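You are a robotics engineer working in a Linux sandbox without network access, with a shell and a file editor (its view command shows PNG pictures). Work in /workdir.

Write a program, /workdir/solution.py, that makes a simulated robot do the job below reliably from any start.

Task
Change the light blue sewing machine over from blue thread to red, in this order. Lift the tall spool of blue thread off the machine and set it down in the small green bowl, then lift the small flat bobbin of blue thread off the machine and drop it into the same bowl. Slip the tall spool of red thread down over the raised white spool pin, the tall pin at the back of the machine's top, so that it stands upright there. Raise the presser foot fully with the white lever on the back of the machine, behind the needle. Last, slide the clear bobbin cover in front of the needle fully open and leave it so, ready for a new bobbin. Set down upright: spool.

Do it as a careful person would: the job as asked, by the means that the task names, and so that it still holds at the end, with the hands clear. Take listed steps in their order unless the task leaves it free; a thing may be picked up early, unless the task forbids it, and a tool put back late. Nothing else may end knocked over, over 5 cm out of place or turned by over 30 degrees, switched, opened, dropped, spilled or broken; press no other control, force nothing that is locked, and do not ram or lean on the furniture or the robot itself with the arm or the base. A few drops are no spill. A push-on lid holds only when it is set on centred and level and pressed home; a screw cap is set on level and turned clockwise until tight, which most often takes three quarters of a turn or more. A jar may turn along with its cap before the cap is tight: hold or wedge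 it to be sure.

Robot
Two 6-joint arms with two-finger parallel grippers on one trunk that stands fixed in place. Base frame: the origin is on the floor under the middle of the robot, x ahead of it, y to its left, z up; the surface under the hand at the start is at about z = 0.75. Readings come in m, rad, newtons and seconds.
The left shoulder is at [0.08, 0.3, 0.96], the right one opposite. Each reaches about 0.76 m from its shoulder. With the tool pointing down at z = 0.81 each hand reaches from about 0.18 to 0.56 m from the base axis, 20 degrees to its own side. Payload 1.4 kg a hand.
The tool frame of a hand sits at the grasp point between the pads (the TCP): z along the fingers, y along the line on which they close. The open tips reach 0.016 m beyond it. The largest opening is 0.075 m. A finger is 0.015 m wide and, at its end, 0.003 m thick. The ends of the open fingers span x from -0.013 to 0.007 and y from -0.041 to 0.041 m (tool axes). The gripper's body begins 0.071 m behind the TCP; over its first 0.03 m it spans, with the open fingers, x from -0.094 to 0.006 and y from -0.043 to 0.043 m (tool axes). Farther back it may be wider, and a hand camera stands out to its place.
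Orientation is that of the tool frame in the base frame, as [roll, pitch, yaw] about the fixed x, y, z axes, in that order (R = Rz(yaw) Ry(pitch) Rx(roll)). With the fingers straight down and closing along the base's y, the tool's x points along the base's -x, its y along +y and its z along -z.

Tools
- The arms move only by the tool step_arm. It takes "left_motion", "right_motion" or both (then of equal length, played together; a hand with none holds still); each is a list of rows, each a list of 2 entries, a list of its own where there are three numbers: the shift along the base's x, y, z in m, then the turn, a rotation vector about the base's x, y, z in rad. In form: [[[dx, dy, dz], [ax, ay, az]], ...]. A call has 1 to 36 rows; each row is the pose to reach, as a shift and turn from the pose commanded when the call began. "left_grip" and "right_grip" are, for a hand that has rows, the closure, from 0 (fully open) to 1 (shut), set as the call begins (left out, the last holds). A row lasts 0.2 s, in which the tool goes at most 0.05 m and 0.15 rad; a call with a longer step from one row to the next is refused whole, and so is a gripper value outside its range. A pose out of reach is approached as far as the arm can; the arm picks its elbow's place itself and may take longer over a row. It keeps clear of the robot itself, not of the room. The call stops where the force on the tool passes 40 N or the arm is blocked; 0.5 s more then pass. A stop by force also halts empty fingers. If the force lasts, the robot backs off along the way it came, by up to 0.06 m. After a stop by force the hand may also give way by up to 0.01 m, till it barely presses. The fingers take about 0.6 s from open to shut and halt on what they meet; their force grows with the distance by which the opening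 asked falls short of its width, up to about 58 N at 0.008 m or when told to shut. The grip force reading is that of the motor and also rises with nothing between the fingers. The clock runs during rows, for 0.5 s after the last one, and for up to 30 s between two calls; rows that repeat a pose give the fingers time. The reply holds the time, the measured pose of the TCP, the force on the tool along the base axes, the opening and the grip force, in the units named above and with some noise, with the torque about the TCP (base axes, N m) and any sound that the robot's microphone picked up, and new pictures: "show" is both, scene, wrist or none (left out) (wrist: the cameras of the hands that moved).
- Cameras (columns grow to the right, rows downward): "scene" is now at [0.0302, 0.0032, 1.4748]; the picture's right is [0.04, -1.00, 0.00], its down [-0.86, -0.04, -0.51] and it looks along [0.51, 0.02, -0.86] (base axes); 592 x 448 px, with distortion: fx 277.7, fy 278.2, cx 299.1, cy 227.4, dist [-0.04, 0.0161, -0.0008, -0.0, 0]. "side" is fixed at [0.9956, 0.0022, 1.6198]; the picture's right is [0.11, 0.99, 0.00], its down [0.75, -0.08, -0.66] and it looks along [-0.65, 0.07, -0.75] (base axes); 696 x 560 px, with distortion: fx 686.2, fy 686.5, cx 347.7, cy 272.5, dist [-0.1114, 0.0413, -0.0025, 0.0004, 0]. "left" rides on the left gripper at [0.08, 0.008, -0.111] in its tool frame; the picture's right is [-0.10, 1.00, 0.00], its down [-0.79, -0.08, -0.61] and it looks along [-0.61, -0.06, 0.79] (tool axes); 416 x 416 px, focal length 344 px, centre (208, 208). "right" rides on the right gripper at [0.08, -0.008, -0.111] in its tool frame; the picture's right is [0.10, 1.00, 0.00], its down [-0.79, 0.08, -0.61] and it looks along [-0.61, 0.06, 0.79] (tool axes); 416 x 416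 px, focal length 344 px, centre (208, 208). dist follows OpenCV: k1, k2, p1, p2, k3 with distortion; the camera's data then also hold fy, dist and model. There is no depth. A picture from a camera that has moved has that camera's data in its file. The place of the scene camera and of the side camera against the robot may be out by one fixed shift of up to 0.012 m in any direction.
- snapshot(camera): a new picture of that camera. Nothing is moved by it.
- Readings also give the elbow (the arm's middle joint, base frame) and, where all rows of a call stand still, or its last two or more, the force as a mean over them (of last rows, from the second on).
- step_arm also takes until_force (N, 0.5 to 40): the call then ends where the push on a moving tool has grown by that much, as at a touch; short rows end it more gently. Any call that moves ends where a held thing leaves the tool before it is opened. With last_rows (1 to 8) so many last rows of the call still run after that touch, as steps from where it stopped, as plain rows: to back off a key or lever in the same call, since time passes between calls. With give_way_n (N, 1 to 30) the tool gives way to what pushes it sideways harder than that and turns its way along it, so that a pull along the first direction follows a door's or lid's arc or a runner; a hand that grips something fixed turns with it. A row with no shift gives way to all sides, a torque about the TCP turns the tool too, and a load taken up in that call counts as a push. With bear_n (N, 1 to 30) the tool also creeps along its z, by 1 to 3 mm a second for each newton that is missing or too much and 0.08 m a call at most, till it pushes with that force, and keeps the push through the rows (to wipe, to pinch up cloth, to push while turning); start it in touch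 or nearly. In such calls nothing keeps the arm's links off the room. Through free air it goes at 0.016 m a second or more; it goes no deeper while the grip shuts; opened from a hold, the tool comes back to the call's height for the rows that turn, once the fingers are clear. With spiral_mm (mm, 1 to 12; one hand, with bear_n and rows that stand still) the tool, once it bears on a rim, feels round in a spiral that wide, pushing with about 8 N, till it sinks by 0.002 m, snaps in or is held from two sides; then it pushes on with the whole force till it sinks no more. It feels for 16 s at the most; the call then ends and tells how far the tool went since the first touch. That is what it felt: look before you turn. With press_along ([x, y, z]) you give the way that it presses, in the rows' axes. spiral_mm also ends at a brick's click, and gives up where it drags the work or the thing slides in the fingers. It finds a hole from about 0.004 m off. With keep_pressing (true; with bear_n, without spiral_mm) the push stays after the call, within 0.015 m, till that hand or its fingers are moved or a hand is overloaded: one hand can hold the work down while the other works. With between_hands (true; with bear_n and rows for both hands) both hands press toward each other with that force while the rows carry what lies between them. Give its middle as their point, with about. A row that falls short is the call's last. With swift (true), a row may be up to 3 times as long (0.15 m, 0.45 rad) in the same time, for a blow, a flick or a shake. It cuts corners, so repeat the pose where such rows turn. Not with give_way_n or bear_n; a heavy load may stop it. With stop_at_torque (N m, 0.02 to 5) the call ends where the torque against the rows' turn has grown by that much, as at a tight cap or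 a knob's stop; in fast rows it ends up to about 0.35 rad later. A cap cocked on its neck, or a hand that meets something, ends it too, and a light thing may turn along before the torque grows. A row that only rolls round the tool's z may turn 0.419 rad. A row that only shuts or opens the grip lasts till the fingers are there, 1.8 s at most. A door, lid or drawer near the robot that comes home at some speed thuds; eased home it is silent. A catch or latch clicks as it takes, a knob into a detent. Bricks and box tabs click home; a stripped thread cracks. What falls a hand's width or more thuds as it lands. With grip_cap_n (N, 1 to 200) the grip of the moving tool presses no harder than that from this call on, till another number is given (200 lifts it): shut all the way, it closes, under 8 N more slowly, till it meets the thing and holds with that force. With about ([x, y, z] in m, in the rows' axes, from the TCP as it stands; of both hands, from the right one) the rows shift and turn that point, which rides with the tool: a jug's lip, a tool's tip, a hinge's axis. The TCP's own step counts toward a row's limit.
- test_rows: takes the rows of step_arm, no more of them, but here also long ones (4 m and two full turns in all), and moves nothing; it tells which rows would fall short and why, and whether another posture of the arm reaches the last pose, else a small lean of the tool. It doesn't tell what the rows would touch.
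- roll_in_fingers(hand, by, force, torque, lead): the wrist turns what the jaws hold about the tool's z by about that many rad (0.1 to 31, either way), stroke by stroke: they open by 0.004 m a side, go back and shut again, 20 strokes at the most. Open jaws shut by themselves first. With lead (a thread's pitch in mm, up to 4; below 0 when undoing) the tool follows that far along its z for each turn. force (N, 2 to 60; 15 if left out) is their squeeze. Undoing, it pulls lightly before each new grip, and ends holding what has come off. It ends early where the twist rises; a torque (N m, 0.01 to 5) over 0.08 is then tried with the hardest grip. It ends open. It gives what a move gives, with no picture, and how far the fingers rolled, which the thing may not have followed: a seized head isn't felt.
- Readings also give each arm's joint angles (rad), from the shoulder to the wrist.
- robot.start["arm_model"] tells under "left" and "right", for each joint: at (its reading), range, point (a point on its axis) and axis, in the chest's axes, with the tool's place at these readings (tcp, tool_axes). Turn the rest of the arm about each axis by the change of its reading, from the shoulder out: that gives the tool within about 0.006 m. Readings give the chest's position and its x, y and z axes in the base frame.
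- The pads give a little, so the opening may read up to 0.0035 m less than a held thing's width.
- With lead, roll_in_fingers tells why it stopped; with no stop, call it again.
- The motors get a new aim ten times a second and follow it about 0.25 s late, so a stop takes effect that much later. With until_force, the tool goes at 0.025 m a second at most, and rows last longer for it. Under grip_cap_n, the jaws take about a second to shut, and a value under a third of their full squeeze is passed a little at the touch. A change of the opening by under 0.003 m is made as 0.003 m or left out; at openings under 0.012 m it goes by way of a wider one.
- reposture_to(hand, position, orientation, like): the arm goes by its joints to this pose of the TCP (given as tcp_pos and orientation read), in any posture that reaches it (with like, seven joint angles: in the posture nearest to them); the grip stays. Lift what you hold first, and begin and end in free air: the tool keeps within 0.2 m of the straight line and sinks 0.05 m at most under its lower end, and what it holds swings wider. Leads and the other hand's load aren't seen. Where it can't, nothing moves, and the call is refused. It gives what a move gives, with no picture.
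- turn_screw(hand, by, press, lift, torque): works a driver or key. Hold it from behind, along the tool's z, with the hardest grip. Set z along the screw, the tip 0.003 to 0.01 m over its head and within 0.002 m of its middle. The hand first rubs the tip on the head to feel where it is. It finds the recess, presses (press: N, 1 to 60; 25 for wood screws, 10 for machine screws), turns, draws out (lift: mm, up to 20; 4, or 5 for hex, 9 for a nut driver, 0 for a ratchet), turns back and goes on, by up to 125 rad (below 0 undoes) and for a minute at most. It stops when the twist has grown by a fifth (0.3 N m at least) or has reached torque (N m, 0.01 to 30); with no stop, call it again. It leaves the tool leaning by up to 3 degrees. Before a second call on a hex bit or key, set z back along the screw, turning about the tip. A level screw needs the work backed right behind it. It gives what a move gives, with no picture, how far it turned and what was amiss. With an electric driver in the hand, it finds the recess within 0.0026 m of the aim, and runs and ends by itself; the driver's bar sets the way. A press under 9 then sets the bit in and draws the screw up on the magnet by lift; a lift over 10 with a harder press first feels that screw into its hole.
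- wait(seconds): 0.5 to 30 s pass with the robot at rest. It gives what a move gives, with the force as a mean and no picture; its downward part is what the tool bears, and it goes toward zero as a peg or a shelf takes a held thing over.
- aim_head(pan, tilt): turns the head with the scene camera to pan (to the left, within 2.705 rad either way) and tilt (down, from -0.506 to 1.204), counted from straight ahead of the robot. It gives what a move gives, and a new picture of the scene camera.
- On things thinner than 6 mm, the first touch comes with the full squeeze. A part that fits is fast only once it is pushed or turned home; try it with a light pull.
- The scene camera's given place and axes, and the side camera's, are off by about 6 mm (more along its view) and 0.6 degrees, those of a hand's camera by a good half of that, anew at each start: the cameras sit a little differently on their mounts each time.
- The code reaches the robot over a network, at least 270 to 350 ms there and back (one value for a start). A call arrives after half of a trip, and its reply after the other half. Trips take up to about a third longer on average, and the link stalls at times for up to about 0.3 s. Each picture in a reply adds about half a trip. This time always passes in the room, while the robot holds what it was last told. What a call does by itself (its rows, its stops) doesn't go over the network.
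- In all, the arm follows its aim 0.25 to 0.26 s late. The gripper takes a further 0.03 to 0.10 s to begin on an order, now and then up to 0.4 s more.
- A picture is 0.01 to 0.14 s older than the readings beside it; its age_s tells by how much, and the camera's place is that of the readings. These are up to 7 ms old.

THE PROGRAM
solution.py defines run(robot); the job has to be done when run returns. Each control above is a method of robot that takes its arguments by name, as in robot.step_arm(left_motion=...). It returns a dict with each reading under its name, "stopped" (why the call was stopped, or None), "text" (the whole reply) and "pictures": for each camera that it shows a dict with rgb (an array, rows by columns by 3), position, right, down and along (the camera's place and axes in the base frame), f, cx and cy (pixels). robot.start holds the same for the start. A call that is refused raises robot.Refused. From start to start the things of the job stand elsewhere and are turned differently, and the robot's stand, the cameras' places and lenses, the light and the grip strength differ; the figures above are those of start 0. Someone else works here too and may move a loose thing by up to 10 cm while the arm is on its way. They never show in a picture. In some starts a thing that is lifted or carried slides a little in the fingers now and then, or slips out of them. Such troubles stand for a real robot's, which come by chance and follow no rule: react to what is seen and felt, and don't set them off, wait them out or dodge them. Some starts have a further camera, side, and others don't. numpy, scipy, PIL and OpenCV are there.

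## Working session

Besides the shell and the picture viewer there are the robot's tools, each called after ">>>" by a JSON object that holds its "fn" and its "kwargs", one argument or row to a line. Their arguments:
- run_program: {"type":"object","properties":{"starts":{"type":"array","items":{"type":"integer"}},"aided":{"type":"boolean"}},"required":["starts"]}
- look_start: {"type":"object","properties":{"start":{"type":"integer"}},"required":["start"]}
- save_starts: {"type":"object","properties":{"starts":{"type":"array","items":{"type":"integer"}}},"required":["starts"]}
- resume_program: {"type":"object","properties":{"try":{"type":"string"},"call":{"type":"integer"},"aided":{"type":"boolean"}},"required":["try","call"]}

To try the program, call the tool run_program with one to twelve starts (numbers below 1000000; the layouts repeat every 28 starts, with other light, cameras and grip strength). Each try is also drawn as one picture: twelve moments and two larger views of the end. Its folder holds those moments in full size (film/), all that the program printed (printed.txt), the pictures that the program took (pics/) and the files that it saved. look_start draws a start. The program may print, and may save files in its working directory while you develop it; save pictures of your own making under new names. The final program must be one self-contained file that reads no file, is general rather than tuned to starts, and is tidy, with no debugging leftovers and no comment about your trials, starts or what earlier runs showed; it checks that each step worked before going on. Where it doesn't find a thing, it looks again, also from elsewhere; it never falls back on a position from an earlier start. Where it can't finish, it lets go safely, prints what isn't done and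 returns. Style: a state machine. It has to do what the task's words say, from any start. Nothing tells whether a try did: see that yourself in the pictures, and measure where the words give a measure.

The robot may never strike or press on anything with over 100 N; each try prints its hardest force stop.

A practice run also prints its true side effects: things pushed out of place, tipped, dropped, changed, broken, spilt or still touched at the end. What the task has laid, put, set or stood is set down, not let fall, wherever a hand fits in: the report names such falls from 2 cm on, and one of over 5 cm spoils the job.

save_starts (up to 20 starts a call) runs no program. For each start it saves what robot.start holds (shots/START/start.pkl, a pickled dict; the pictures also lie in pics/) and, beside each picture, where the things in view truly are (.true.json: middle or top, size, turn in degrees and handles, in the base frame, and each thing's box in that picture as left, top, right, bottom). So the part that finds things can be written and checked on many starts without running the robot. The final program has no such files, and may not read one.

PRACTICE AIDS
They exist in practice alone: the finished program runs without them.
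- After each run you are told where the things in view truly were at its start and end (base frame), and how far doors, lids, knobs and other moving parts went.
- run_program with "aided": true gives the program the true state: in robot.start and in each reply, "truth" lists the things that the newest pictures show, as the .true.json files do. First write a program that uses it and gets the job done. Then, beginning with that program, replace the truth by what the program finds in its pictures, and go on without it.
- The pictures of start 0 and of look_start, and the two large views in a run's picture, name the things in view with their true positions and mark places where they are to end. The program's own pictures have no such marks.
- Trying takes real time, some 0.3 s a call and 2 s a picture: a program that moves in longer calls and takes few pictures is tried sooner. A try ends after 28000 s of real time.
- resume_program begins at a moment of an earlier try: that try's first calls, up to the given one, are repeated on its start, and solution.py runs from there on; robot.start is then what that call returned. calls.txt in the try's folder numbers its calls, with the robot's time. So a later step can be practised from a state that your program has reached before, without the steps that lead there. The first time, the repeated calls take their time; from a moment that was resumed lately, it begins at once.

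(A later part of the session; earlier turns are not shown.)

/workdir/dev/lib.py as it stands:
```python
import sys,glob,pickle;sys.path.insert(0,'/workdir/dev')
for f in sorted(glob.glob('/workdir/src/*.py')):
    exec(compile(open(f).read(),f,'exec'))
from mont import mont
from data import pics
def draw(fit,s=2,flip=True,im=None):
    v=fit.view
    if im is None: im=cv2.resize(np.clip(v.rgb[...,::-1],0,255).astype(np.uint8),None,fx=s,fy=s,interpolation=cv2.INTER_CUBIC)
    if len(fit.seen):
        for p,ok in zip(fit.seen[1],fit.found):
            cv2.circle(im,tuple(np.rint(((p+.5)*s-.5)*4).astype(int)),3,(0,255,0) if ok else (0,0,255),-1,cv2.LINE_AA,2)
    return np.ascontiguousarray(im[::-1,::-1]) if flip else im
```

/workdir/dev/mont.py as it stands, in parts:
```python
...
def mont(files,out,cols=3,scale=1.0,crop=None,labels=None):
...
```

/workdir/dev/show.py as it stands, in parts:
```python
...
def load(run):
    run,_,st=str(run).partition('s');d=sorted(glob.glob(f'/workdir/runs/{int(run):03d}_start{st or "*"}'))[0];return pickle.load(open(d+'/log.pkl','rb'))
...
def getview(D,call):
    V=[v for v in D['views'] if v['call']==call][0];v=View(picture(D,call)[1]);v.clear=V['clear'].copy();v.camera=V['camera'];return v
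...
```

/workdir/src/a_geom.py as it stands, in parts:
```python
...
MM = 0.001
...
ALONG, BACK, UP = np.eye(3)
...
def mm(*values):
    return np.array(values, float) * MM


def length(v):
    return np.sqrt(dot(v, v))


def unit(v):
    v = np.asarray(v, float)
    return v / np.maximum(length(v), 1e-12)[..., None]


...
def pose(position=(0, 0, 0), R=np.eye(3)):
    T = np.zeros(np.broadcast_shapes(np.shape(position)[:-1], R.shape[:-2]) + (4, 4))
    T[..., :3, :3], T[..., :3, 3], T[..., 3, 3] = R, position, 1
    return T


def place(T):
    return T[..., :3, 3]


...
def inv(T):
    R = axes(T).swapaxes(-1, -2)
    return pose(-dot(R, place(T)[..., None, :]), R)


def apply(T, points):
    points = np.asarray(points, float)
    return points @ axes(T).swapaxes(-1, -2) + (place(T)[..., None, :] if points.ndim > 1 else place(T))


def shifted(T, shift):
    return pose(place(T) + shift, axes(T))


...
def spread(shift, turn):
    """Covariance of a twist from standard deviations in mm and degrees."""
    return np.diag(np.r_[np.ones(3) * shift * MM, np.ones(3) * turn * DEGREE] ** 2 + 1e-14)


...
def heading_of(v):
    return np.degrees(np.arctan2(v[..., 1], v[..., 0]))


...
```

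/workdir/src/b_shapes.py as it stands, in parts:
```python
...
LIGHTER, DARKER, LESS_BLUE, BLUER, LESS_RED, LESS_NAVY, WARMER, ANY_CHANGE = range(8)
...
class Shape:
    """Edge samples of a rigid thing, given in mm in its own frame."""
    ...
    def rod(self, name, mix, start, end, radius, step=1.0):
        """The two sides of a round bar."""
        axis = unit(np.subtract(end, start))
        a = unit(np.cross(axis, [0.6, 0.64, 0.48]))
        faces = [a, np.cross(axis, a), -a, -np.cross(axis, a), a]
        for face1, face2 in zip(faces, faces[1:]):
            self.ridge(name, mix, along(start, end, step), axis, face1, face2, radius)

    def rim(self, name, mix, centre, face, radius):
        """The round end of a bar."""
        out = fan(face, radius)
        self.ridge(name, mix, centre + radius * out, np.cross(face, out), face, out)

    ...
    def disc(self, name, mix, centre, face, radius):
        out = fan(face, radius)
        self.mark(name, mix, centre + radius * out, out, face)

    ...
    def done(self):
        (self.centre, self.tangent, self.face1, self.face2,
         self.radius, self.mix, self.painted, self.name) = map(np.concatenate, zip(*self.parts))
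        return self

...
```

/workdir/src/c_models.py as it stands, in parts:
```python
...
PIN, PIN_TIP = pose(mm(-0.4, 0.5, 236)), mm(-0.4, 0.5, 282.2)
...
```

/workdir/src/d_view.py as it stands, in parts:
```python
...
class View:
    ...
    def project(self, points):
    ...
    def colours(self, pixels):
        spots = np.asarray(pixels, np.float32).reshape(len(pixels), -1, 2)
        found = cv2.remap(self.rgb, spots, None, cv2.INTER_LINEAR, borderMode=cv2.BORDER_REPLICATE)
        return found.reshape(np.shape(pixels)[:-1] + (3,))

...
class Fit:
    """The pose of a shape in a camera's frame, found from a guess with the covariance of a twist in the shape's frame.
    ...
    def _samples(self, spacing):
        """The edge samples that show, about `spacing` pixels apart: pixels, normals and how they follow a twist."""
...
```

View /tmp/m.png

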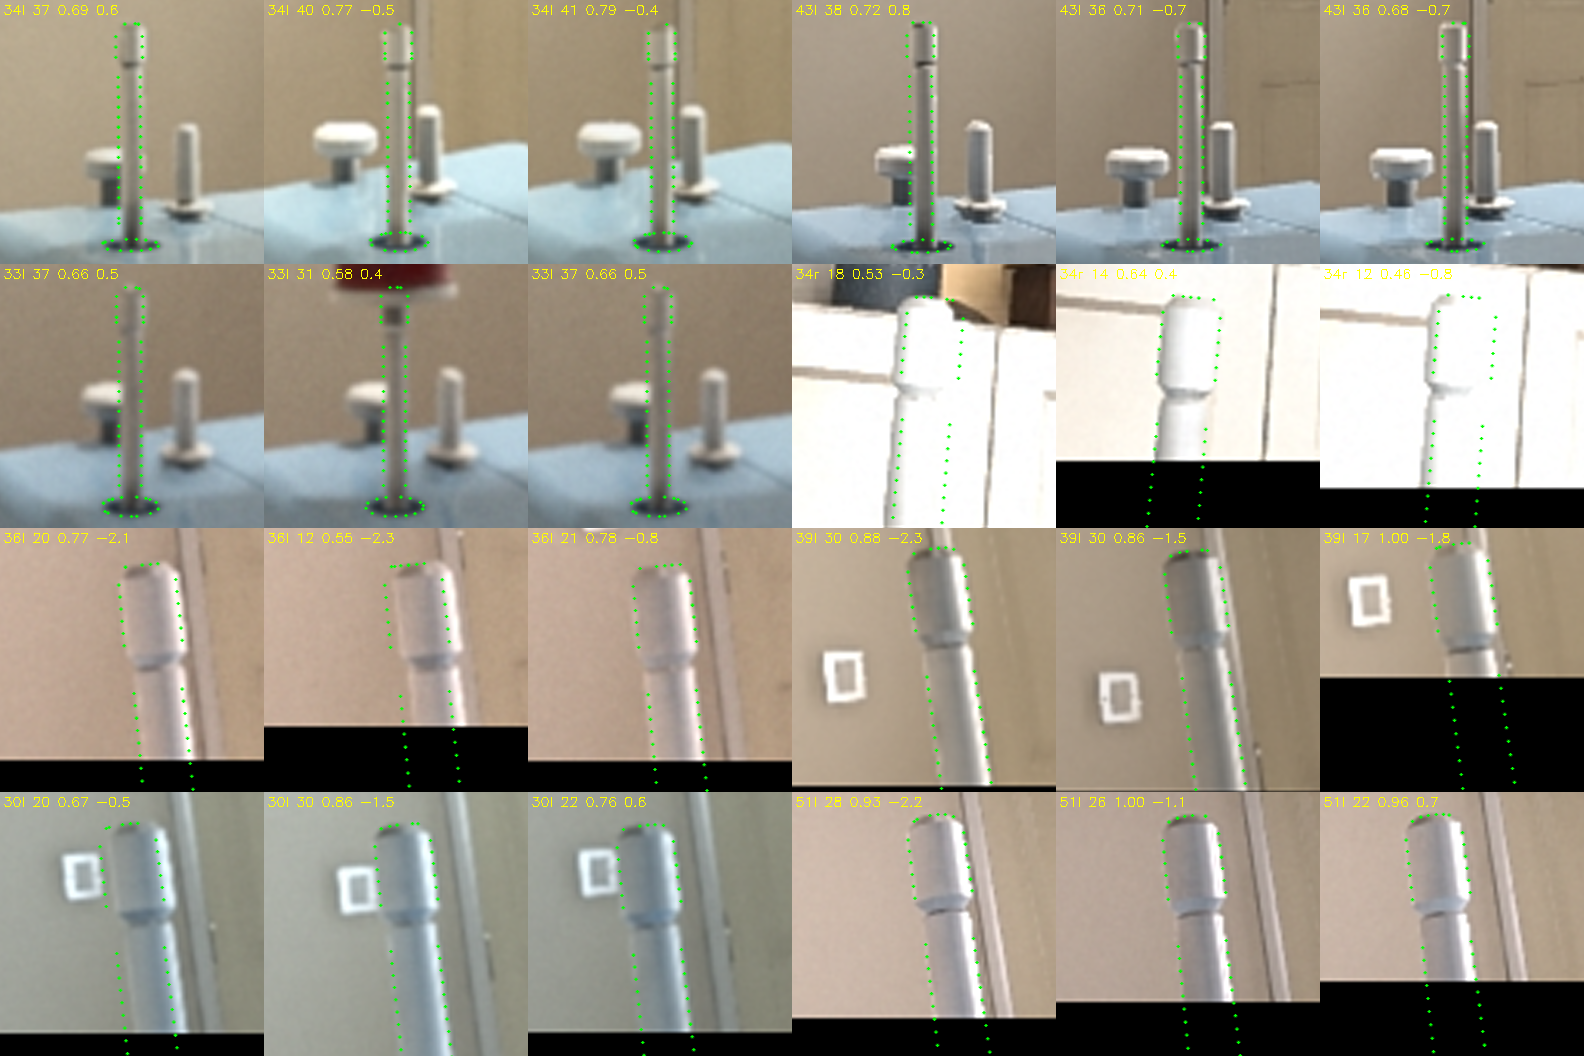

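```bash
cd /workdir/dev && cat > /tmp/t.py <<'E'
from show import *
np.set_printoptions(linewidth=200, suppress=True, precision=1)
def newpin(seat=5.9,cap=2.75,shaft=2.25):
    shape = Shape()
    shape.rod('shaft', ANY_CHANGE, 4 * UP, 34 * UP, shaft)
    shape.rod('cap', ANY_CHANGE, 37 * UP, 43.3 * UP, cap)
    shape.rim('cap', ANY_CHANGE, 44.3 * UP, UP, 2.0)
    if seat: shape.disc('seat', LIGHTER, 0.3*UP, UP, seat)
    shape.GRAZING=0.05
    return shape.done()
NP=newpin();P0=pose(mm(0,0,236))
for run in ['27s30','27s33','27s34','27s36','27s39','27s41','27s43','27s47','27s51','25s19','25s21','25s3','25s9']:
    D=load(run)
    F=[f for f in D['fits'] if 'shaft' in f['names']]
    for side in ('left','right'):
        V=[v for v in D['views'] if v['side']==side and any(np.allclose(v['camera'],f['camera']) for f in F)]
        V=V[:4]+V[4:][-3:]
        r=[]
        for V1 in V:
            v=getview(D,V1['call']);sight=unit((place(P0)-place(v.camera))*[1,1,0]);o=[V1['good']]
            for s in (1.5,.25):
                g=Fit(v,NP,inv(v.camera)@P0,spread([s,s,max(s,.5)],[.2,.2,.01]))
                tip=apply(v.camera@g.pose,mm(0,0,44.3))-apply(P0,mm(0,0,44.3));o+=[tip@np.cross(UP,sight)*1e3,g.share*10]
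            r.append(o)
        if r:
            r=np.array(r);print(run,side[0],''.join('+-'[1-int(g)] for g in r[:,0]),r[:,1],r[:,2].round().astype(int),r[:,3] if r[:,0].all() else '')
E
python < /tmp/t.py
```

```text
27s30 l ------- [-1.4  0.5 -0.5 -1.4 -0.6  0.8  0.5] [8 8 9 8 8 8 9] 
27s30 r +++++++ [0.6 0.5 0.5 3.1 0.9 0.8 0.6] [9 9 9 6 8 9 6] [0.5 0.4 0.5 0.5 0.7 0.7 0.4]
27s33 l ++ [0.8 0.8] [6 6] [-0.1 -0.1]
27s33 r -- [0.3 0.4] [8 9] 
27s34 l ++++++ [ 1.4  1.3 -0.4 -0.3 -0.2 -0.3] [8 7 8 8 8 8] [-0.1 -0.3 -0.3 -0.2 -0.2 -0.3]
27s34 r ------ [ 0.2  1.2  0.3  1.  -0.2  0.8] [5 8 4 6 5 7] 
27s36 l ------- [-1.9 -2.  -0.8 -2.2 -0.6 -0.6 -0.6] [7 5 8 7 7 7 8] 
27s36 r +++++++ [0.7 0.7 0.7 0.7 0.7 0.7 0.6] [9 8 9 9 9 8 8] [0.6 0.6 0.6 0.6 0.6 0.6 0.5]
27s39 l ------- [-2.1 -1.1 -0.7 -2.7 -1.7 -1.6 -1.6] [ 9  6  5 10  9 10  9] 
27s39 r +++++++ [0.7 0.8 0.8 0.8 0.8 0.8 0.7] [9 9 9 8 8 8 8] [0.7 0.7 0.7 0.7 0.7 0.7 0.6]
27s41 l --+ [-0.3 -1.7  0.4] [8 3 8] 
27s41 r +++ [3.1 0.6 0.4] [5 8 7] [0.6 0.5 0.3]
27s43 l +++++++ [ 1.3  1.1  0.9  0.7 -0.6 -0.5 -0.6] [7 7 7 5 8 8 9] [-0.2 -0.1 -0.1 -0.2 -0.4 -0.4 -0.5]
27s43 r ------- [0.6 0.5 0.3 0.1 0.7 0.4 0.4] [8 7 7 9 7 6 9] 
27s47 l --- [-1.4 -0.4 -1.3] [10  6  9] 
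27s47 r +++ [0.7 0.8 0.8] [8 7 8] [0.5 0.6 0.6]
27s51 l ------- [-2.  -1.  -1.9 -0.9  0.   0.9  0.9] [10 10 10 10 10 10  9] 
27s51 r +++++++ [0.9 0.9 0.9 0.8 0.9 0.9 0.8] [9 9 9 9 9 9 9] [0.6 0.7 0.7 0.7 0.6 0.7 0.3]
25s19 l ------- [-0.9 -0.7 -0.3 -0.1  0.8 -0.1 -0.1] [10 10 10 10 10 10  8] 
25s19 r +++++++ [0.7 0.6 0.7 0.8 0.6 0.7 0.8] [8 8 9 9 8 8 8] [0.5 0.5 0.6 0.6 0.4 0.5 0.6]
25s21 l ------- [ 0.1  0.6 -0.8  0.6  1.1 -0.9  0.1] [10  6  9 10  4  3  8] 
25s21 r +++++++ [0.7 0.8 0.7 0.7 0.6 0.6 0.6] [9 9 8 9 8 9 8] [0.6 0.6 0.5 0.4 0.4 0.4 0.4]
25s3 l ------- [-1.5 -1.2 -2.2 -1.8 -1.2 -1.5 -1.4] [ 8  8  9  9  9 10 10] 
25s3 r +++++++ [0.8 0.6 0.6 0.7 0.6 0.7 0.6] [8 9 9 8 9 9 8] [0.6 0.6 0.6 0.6 0.5 0.5 0.5]
25s9 l ------- [ 3.5  1.8 -1.2 -0.8  0.9 -1.  -1.1] [ 9 10  4  7 10  8  9] 
25s9 r +++++++ [0.6 0.5 0.7 3.4 0.3 0.4 0.3] [7 7 7 5 7 8 9] [0.5 0.5 0.6 0.6 0.2 0.3 0.2]
```

```bash
cd /workdir/dev && cat > /tmp/t.py <<'E'
from show import *
np.set_printoptions(linewidth=200, suppress=True, precision=2)
def newpin(seat=5.9,cap=2.75,shaft=2.25):
    shape = Shape()
    shape.rod('shaft', ANY_CHANGE, 4 * UP, 34 * UP, shaft)
    shape.rod('cap', ANY_CHANGE, 37 * UP, 43.3 * UP, cap)
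    shape.rim('cap', ANY_CHANGE, 44.3 * UP, UP, 2.0)
    if seat: shape.disc('seat', LIGHTER, 0.3*UP, UP, seat)
    shape.GRAZING=0.05
    return shape.done()
NP=newpin();P0=pose(mm(-.4,0,236))
A=[];b=[]
for run in ['27s30','27s33','27s34','27s36','27s39','27s41','27s43','27s47','27s51','25s19','25s21','25s3','25s9']:
    D=load(run)
    F=[f for f in D['fits'] if 'shaft' in f['names']]
    o=run
    for side in ('left','right'):
        V=[v for v in D['views'] if v['side']==side and any(np.allclose(v['camera'],f['camera']) for f in F)]
        V1=V[-2]
        v=getview(D,V1['call']);sight=unit((place(P0)-place(v.camera))*[1,1,0])
        o+=' %s h%.0f d%.0f'%(side[0],heading_of(sight),length(place(P0)-place(v.camera))*1e3)
        if V1['good']:
            g=Fit(v,NP,inv(v.camera)@P0,spread([.5,.5,.5],[.2,.2,.01]))
            tip=apply(v.camera@g.pose,mm(0,0,44.3));s=np.cross(UP,sight);A.append(s[:2]);b.append(tip@s*1e3);o+=' [%.1f z%.1f]'%(b[-1],tip[2]*1e3)
    print(o)
x=np.linalg.lstsq(np.array(A),np.array(b),rcond=None)[0];print(x,np.array(b)-np.array(A)@x)
E
python < /tmp/t.py
```

```text
27s30 l h-34 d126 r h55 d253 [0.8 z280.2]
27s33 l h-25 d261 [-0.1 z279.8] r h63 d133
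27s34 l h-35 d261 [-0.2 z279.7] r h62 d135
27s36 l h-34 d129 r h55 d256 [0.7 z280.1]
27s39 l h-35 d130 r h55 d255 [0.8 z280.1]
27s41 l h-34 d133 r h55 d254 [0.6 z280.0]
27s43 l h-35 d256 [-0.5 z279.9] r h64 d135
27s47 l h-22 d123 r h55 d249 [0.8 z280.1]
27s51 l h-33 d113 r h55 d256 [0.9 z280.1]
25s19 l h-24 d140 r h55 d250 [0.7 z280.1]
25s21 l h-35 d134 r h55 d255 [0.5 z280.0]
25s3 l h-33 d121 r h55 d255 [0.7 z280.3]
25s9 l h-32 d138 r h55 d254 [0.4 z280.1]
[-0.74  0.12] [ 0.14  0.08  0.11  0.02  0.09 -0.12 -0.19  0.08  0.19  0.03 -0.13 -0.01 -0.31]
```

```bash
cd /workdir/dev && cat > /tmp/t.py <<'E'
from show import *
np.set_printoptions(linewidth=200, suppress=True, precision=2)
def newpin(seat=5.9,cap=2.75,shaft=2.25):
    shape = Shape()
    shape.rod('shaft', ANY_CHANGE, 4 * UP, 34 * UP, shaft)
    shape.rod('cap', ANY_CHANGE, 37 * UP, 43.3 * UP, cap)
    shape.rim('cap', ANY_CHANGE, 44.3 * UP, UP, 2.0)
    if seat: shape.disc('seat', LIGHTER, 0.3*UP, UP, seat)
    shape.GRAZING=0.05
    return shape.done()
NP=newpin();P0=pose(mm(-.7,.1,236))
def draw(v,g,half=22,out=264,z=36):
    pt=place(PIN)+z*MM*UP
    u=v.project(apply(inv(v.camera),pt));d=length(apply(inv(v.camera),pt));h=half*MM/d*344
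    A=np.array([[-2*h/out,0,u[0]+h],[0,-2*h/out,u[1]+h]])
    im=cv2.warpAffine(v.rgb[...,::-1].astype(np.uint8),A,(out,out),flags=cv2.INTER_CUBIC|cv2.WARP_INVERSE_MAP)
    index, _, pixels, normals, mix, by_twist = g._samples(3.0)
    for px in pixels: cv2.circle(im,tuple(np.rint((u+h-px)*out/2/h*4).astype(int)),4,(0,255,0),-1,cv2.LINE_AA,2)
    return im
ims=[];lab=[];n=0
for run in ['27s30','27s33','27s34','27s36','27s39','27s41','27s43','27s47','27s51','25s19','25s21','25s3','25s9']:
    D=load(run)
    F=[f for f in D['fits'] if 'shaft' in f['names']]
    V=[v for v in D['views'] if not v['good'] and any(np.allclose(v['camera'],f['camera']) for f in F)]
    for V1 in V:
        n+=1
        v=getview(D,V1['call']);g=Fit(v,NP,inv(v.camera)@P0,spread([1.5,1.5,1.5],[.2,.2,.01]))
        tip=apply(v.camera@g.pose,mm(0,0,44.3))-apply(P0,mm(0,0,44.3));sight=unit((place(PIN)-place(v.camera))*[1,1,0])
        if g.share<.66: ims.append(draw(v,g,14,220,36));lab.append('%s%s %d %.2f %.1f'%(run[3:],V1['side'][0],g.count,g.share,tip@np.cross(UP,sight)*1e3))
print(n,len(ims))
mont(ims[:21],'/tmp/m.png',7,1,labels=lab)
E
python < /tmp/t.py
```

```text
235 32
```

View /tmp/m.png

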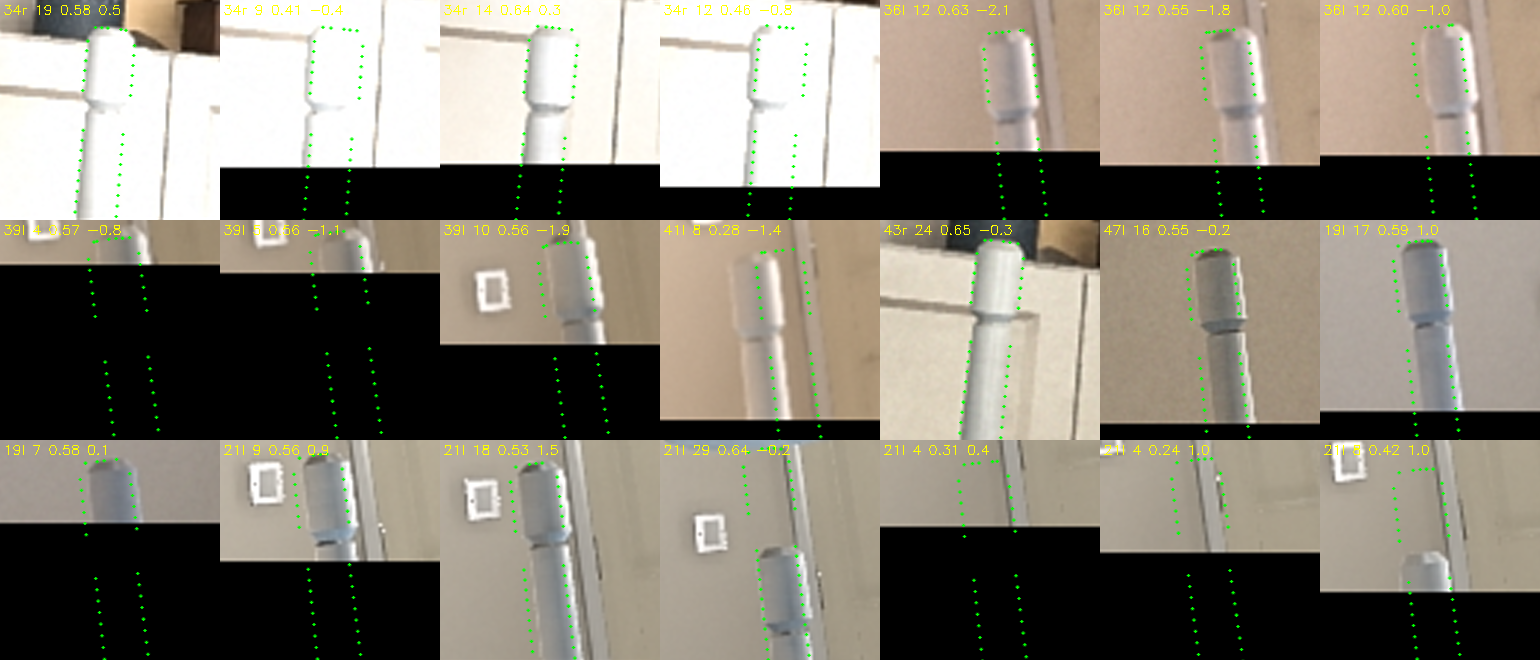

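```bash
cd /workdir/dev && cat > /tmp/t.py <<'E'
from show import *
import time
np.set_printoptions(linewidth=200, suppress=True, precision=2)
def newpin(seat=5.9,cap=2.7,shaft=2.2):
    shape = Shape()
    shape.rod('shaft', ANY_CHANGE, 4 * UP, 34 * UP, shaft)
    shape.rod('cap', ANY_CHANGE, 37 * UP, 43.3 * UP, cap)
    shape.rim('cap', ANY_CHANGE, 44.3 * UP, UP, 2.0)
    if seat: shape.disc('seat', LIGHTER, 0.3*UP, UP, seat)
    shape.GRAZING=0.05
    return shape.done()
NP=newpin();P0=pose(mm(-.7,.1,236))
def draw(v,g,half=22,out=264,z=36):
    pt=place(PIN)+z*MM*UP
    u=v.project(apply(inv(v.camera),pt));d=length(apply(inv(v.camera),pt));h=half*MM/d*344
    A=np.array([[-2*h/out,0,u[0]+h],[0,-2*h/out,u[1]+h]])
    im=cv2.warpAffine(v.rgb[...,::-1].astype(np.uint8),A,(out,out),flags=cv2.INTER_CUBIC|cv2.WARP_INVERSE_MAP)
    index, _, pixels, normals, mix, by_twist = g._samples(3.0)
    for px in pixels: cv2.circle(im,tuple(np.rint((u+h-px)*out/2/h*4).astype(int)),4,(0,255,0),-1,cv2.LINE_AA,2)
    return im
def fitpin(v):
    across=unit(np.cross(UP,place(P0)-place(v.camera)))
    fits=[(Fit(v,NP,inv(v.camera)@shifted(P0,s*MM*across),spread([.3,.3,1.0],[.2,.2,.01])),s) for s in np.linspace(-3.5,3.5,11)]
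    return max(fits,key=lambda f:f[0].merit*(1-.012*f[1]**2))[0]
ims=[];lab=[];n=0;t=time.time();S=[]
for run in ['27s30','27s33','27s34','27s36','27s39','27s41','27s43','27s47','27s51','25s19','25s3','25s9']:
    D=load(run)
    F=[f for f in D['fits'] if 'shaft' in f['names']]
    V=[v for v in D['views'] if not v['good'] and any(np.allclose(v['camera'],f['camera']) for f in F)]
    for V1 in V[:14]:
        n+=1
        v=getview(D,V1['call']);g=fitpin(v);g0=Fit(v,NP,inv(v.camera)@P0,spread([1.5,1.5,1.5],[.2,.2,.01]))
        sight=unit((place(PIN)-place(v.camera))*[1,1,0]);lat=lambda g:(apply(v.camera@g.pose,mm(0,0,44.3))-apply(P0,mm(0,0,44.3)))@np.cross(UP,sight)*1e3
        S.append((g.share,g0.share,lat(g)-lat(g0)))
        if g.share<.7 or abs(lat(g)-lat(g0))>.4: ims.append(draw(v,g,14,220,36));lab.append('%s%s %d %.2f %.1f %.1f'%(run[3:],V1['side'][0],g.count,g.share,lat(g),lat(g0)))
print(n,len(ims),time.time()-t,np.mean(S,0))
mont(ims[:28],'/tmp/m.png',7,1,labels=lab)
E
python < /tmp/t.py
```

```text
112 27 45.99897837638855 [0.9  0.82 0.11]
```

View /tmp/m.png

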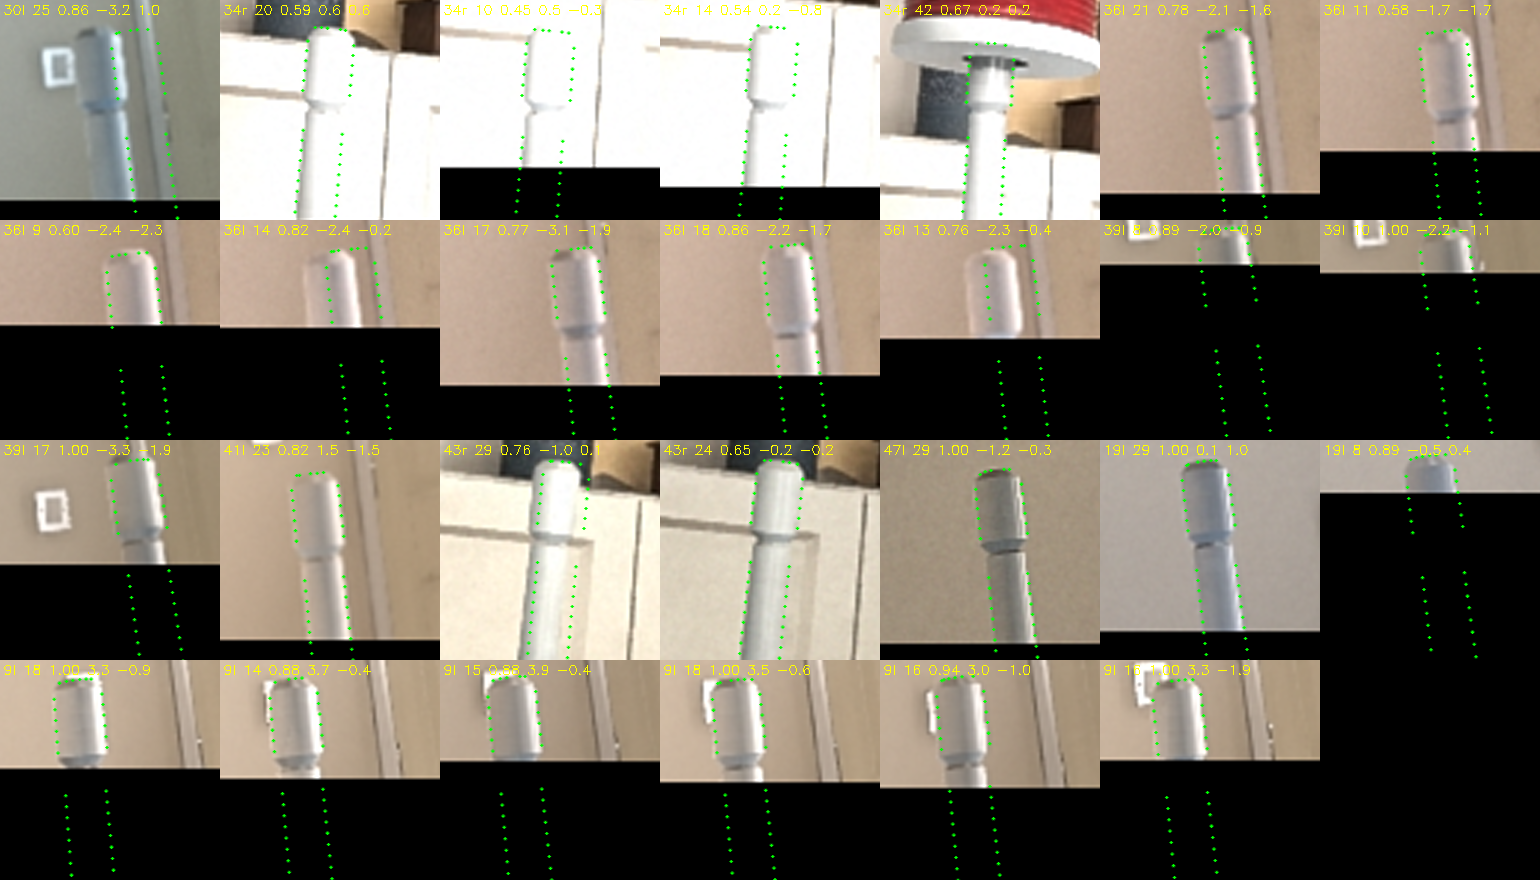

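```bash
cd /workdir/dev && cat > /tmp/t.py <<'E'
from show import *
P0=pose(mm(-.7,.1,236))
ims=[];lab=[]
for run in ['27s30','27s33','27s34','27s36','27s39','27s41','27s43','27s47','27s51','25s19','25s3','25s9']:
    D=load(run)
    F=[f for f in D['fits'] if 'shaft' in f['names']]
    V=[v for v in D['views'] if not v['good'] and any(np.allclose(v['camera'],f['camera']) for f in F)]
    v=getview(D,V[0]['call'])
    across=unit(np.cross(place(P0)-place(v.camera),UP))
    a,b=np.meshgrid(np.arange(-11,11,1/6),np.arange(50,24,-1/6))
    P=place(P0)+(a[...,None]*across+b[...,None]*UP)*MM
    c=v.colours(v.project(apply(inv(v.camera),P.reshape(-1,3))).reshape(*a.shape,2))
    L=np.log(c+10);w=L[...,2]-L[...,0];w=np.clip(128+(w-np.median(w))*600,0,255)
    ims.append(np.concatenate([c[...,::-1],np.repeat(w[...,None],3,2)],1).astype(np.uint8));lab.append(run)
mont(ims,'/tmp/m.png',6,1,labels=lab)
E
python < /tmp/t.py
```

```text
(no output)
```

View /tmp/m.png

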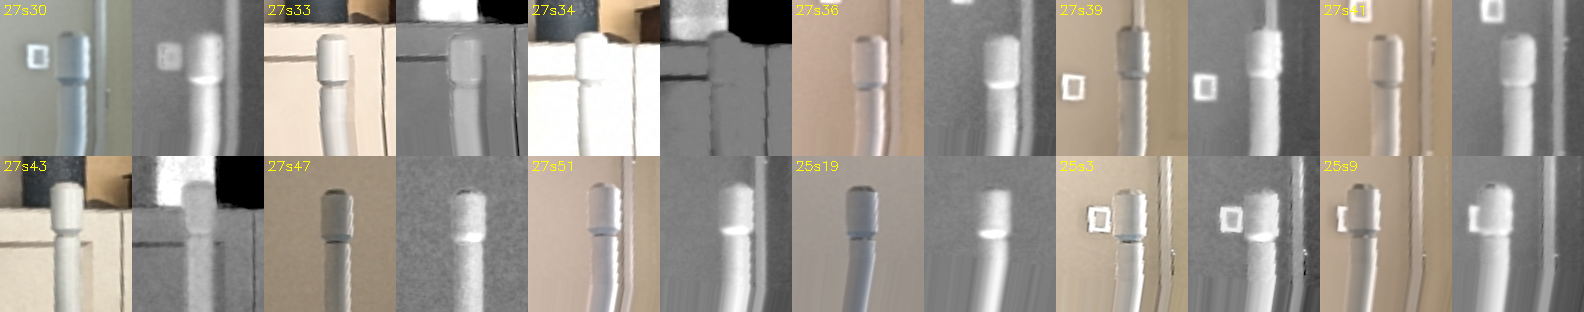

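```bash
cd /workdir/dev && cat > /tmp/t.py <<'E'
from show import *
import time
np.set_printoptions(linewidth=200, suppress=True, precision=2)
def newpin(mix,seat=5.9,cap=2.7,shaft=2.2):
    shape = Shape()
    shape.rod('shaft', mix, 4 * UP, 34 * UP, shaft)
    shape.rod('cap', mix, 37 * UP, 43.3 * UP, cap)
    shape.rim('cap', ANY_CHANGE, 44.3 * UP, UP, 2.0)
    if seat: shape.disc('seat', LIGHTER, 0.3*UP, UP, seat)
    shape.GRAZING=0.05
    return shape.done()
NP=newpin(ANY_CHANGE);NB=newpin(LESS_BLUE);P0=pose(mm(-.7,.1,236))
def draw(v,g,half=22,out=264,z=36):
    pt=place(PIN)+z*MM*UP
    u=v.project(apply(inv(v.camera),pt));d=length(apply(inv(v.camera),pt));h=half*MM/d*344
    A=np.array([[-2*h/out,0,u[0]+h],[0,-2*h/out,u[1]+h]])
    im=cv2.warpAffine(v.rgb[...,::-1].astype(np.uint8),A,(out,out),flags=cv2.INTER_CUBIC|cv2.WARP_INVERSE_MAP)
    index, _, pixels, normals, mix, by_twist = g._samples(3.0)
    for px in pixels: cv2.circle(im,tuple(np.rint((u+h-px)*out/2/h*4).astype(int)),4,(0,255,0),-1,cv2.LINE_AA,2)
    return im
def fitpin(v,sh):
    across=unit(np.cross(UP,place(P0)-place(v.camera)))
    fits=[(Fit(v,sh,inv(v.camera)@shifted(P0,s*MM*across),spread([.3,.3,1.0],[.2,.2,.01])),s) for s in np.linspace(-3.5,3.5,11)]
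    return max(fits,key=lambda f:f[0].merit*(1-.012*f[1]**2))[0]
ims=[];lab=[];n=0;t=time.time();S=[]
for run in ['27s30','27s33','27s34','27s36','27s39','27s41','27s43','27s47','27s51','25s19','25s3','25s9']:
    D=load(run)
    F=[f for f in D['fits'] if 'shaft' in f['names']]
    V=[v for v in D['views'] if not v['good'] and any(np.allclose(v['camera'],f['camera']) for f in F)]
    R=[]
    for V1 in V[:14]:
        n+=1
        v=getview(D,V1['call']);g0=fitpin(v,NP);g=Fit(v,NB,inv(v.camera)@P0,spread([2,2,1.5],[.2,.2,.01]))
        sight=unit((place(PIN)-place(v.camera))*[1,1,0]);lat=lambda g:(apply(v.camera@g.pose,mm(0,0,44.3))-apply(P0,mm(0,0,44.3)))@np.cross(UP,sight)*1e3
        R.append((g.share,g0.share,lat(g)-lat(g0)))
        if g.share<.6 or abs(lat(g)-lat(g0))>.45: ims.append(draw(v,g,14,220,36));lab.append('%s%s %d %.2f %.1f %.1f'%(run[3:],V1['side'][0],g.count,g.share,lat(g),lat(g0)))
    print(run,np.median(R,0))
print(n,len(ims),time.time()-t)
mont(ims[:35],'/tmp/m.png',7,1,labels=lab)
E
python < /tmp/t.py
```

```text
27s30 [0.72 0.88 0.04]
27s33 [ 0.77  0.87 -0.01]
27s34 [ 0.15  0.63 -0.  ]
27s36 [0.67 0.78 0.12]
27s39 [0.67 0.97 0.01]
27s41 [0.55 0.79 0.01]
27s43 [ 0.85  0.83 -0.07]
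27s47 [0.83 0.97 0.11]
27s51 [0.74 1.   0.01]
25s19 [0.77 1.   0.16]
25s3 [ 0.68  0.97 -0.05]
25s9 [0.7  0.93 0.02]
112 19 49.189786195755005
```

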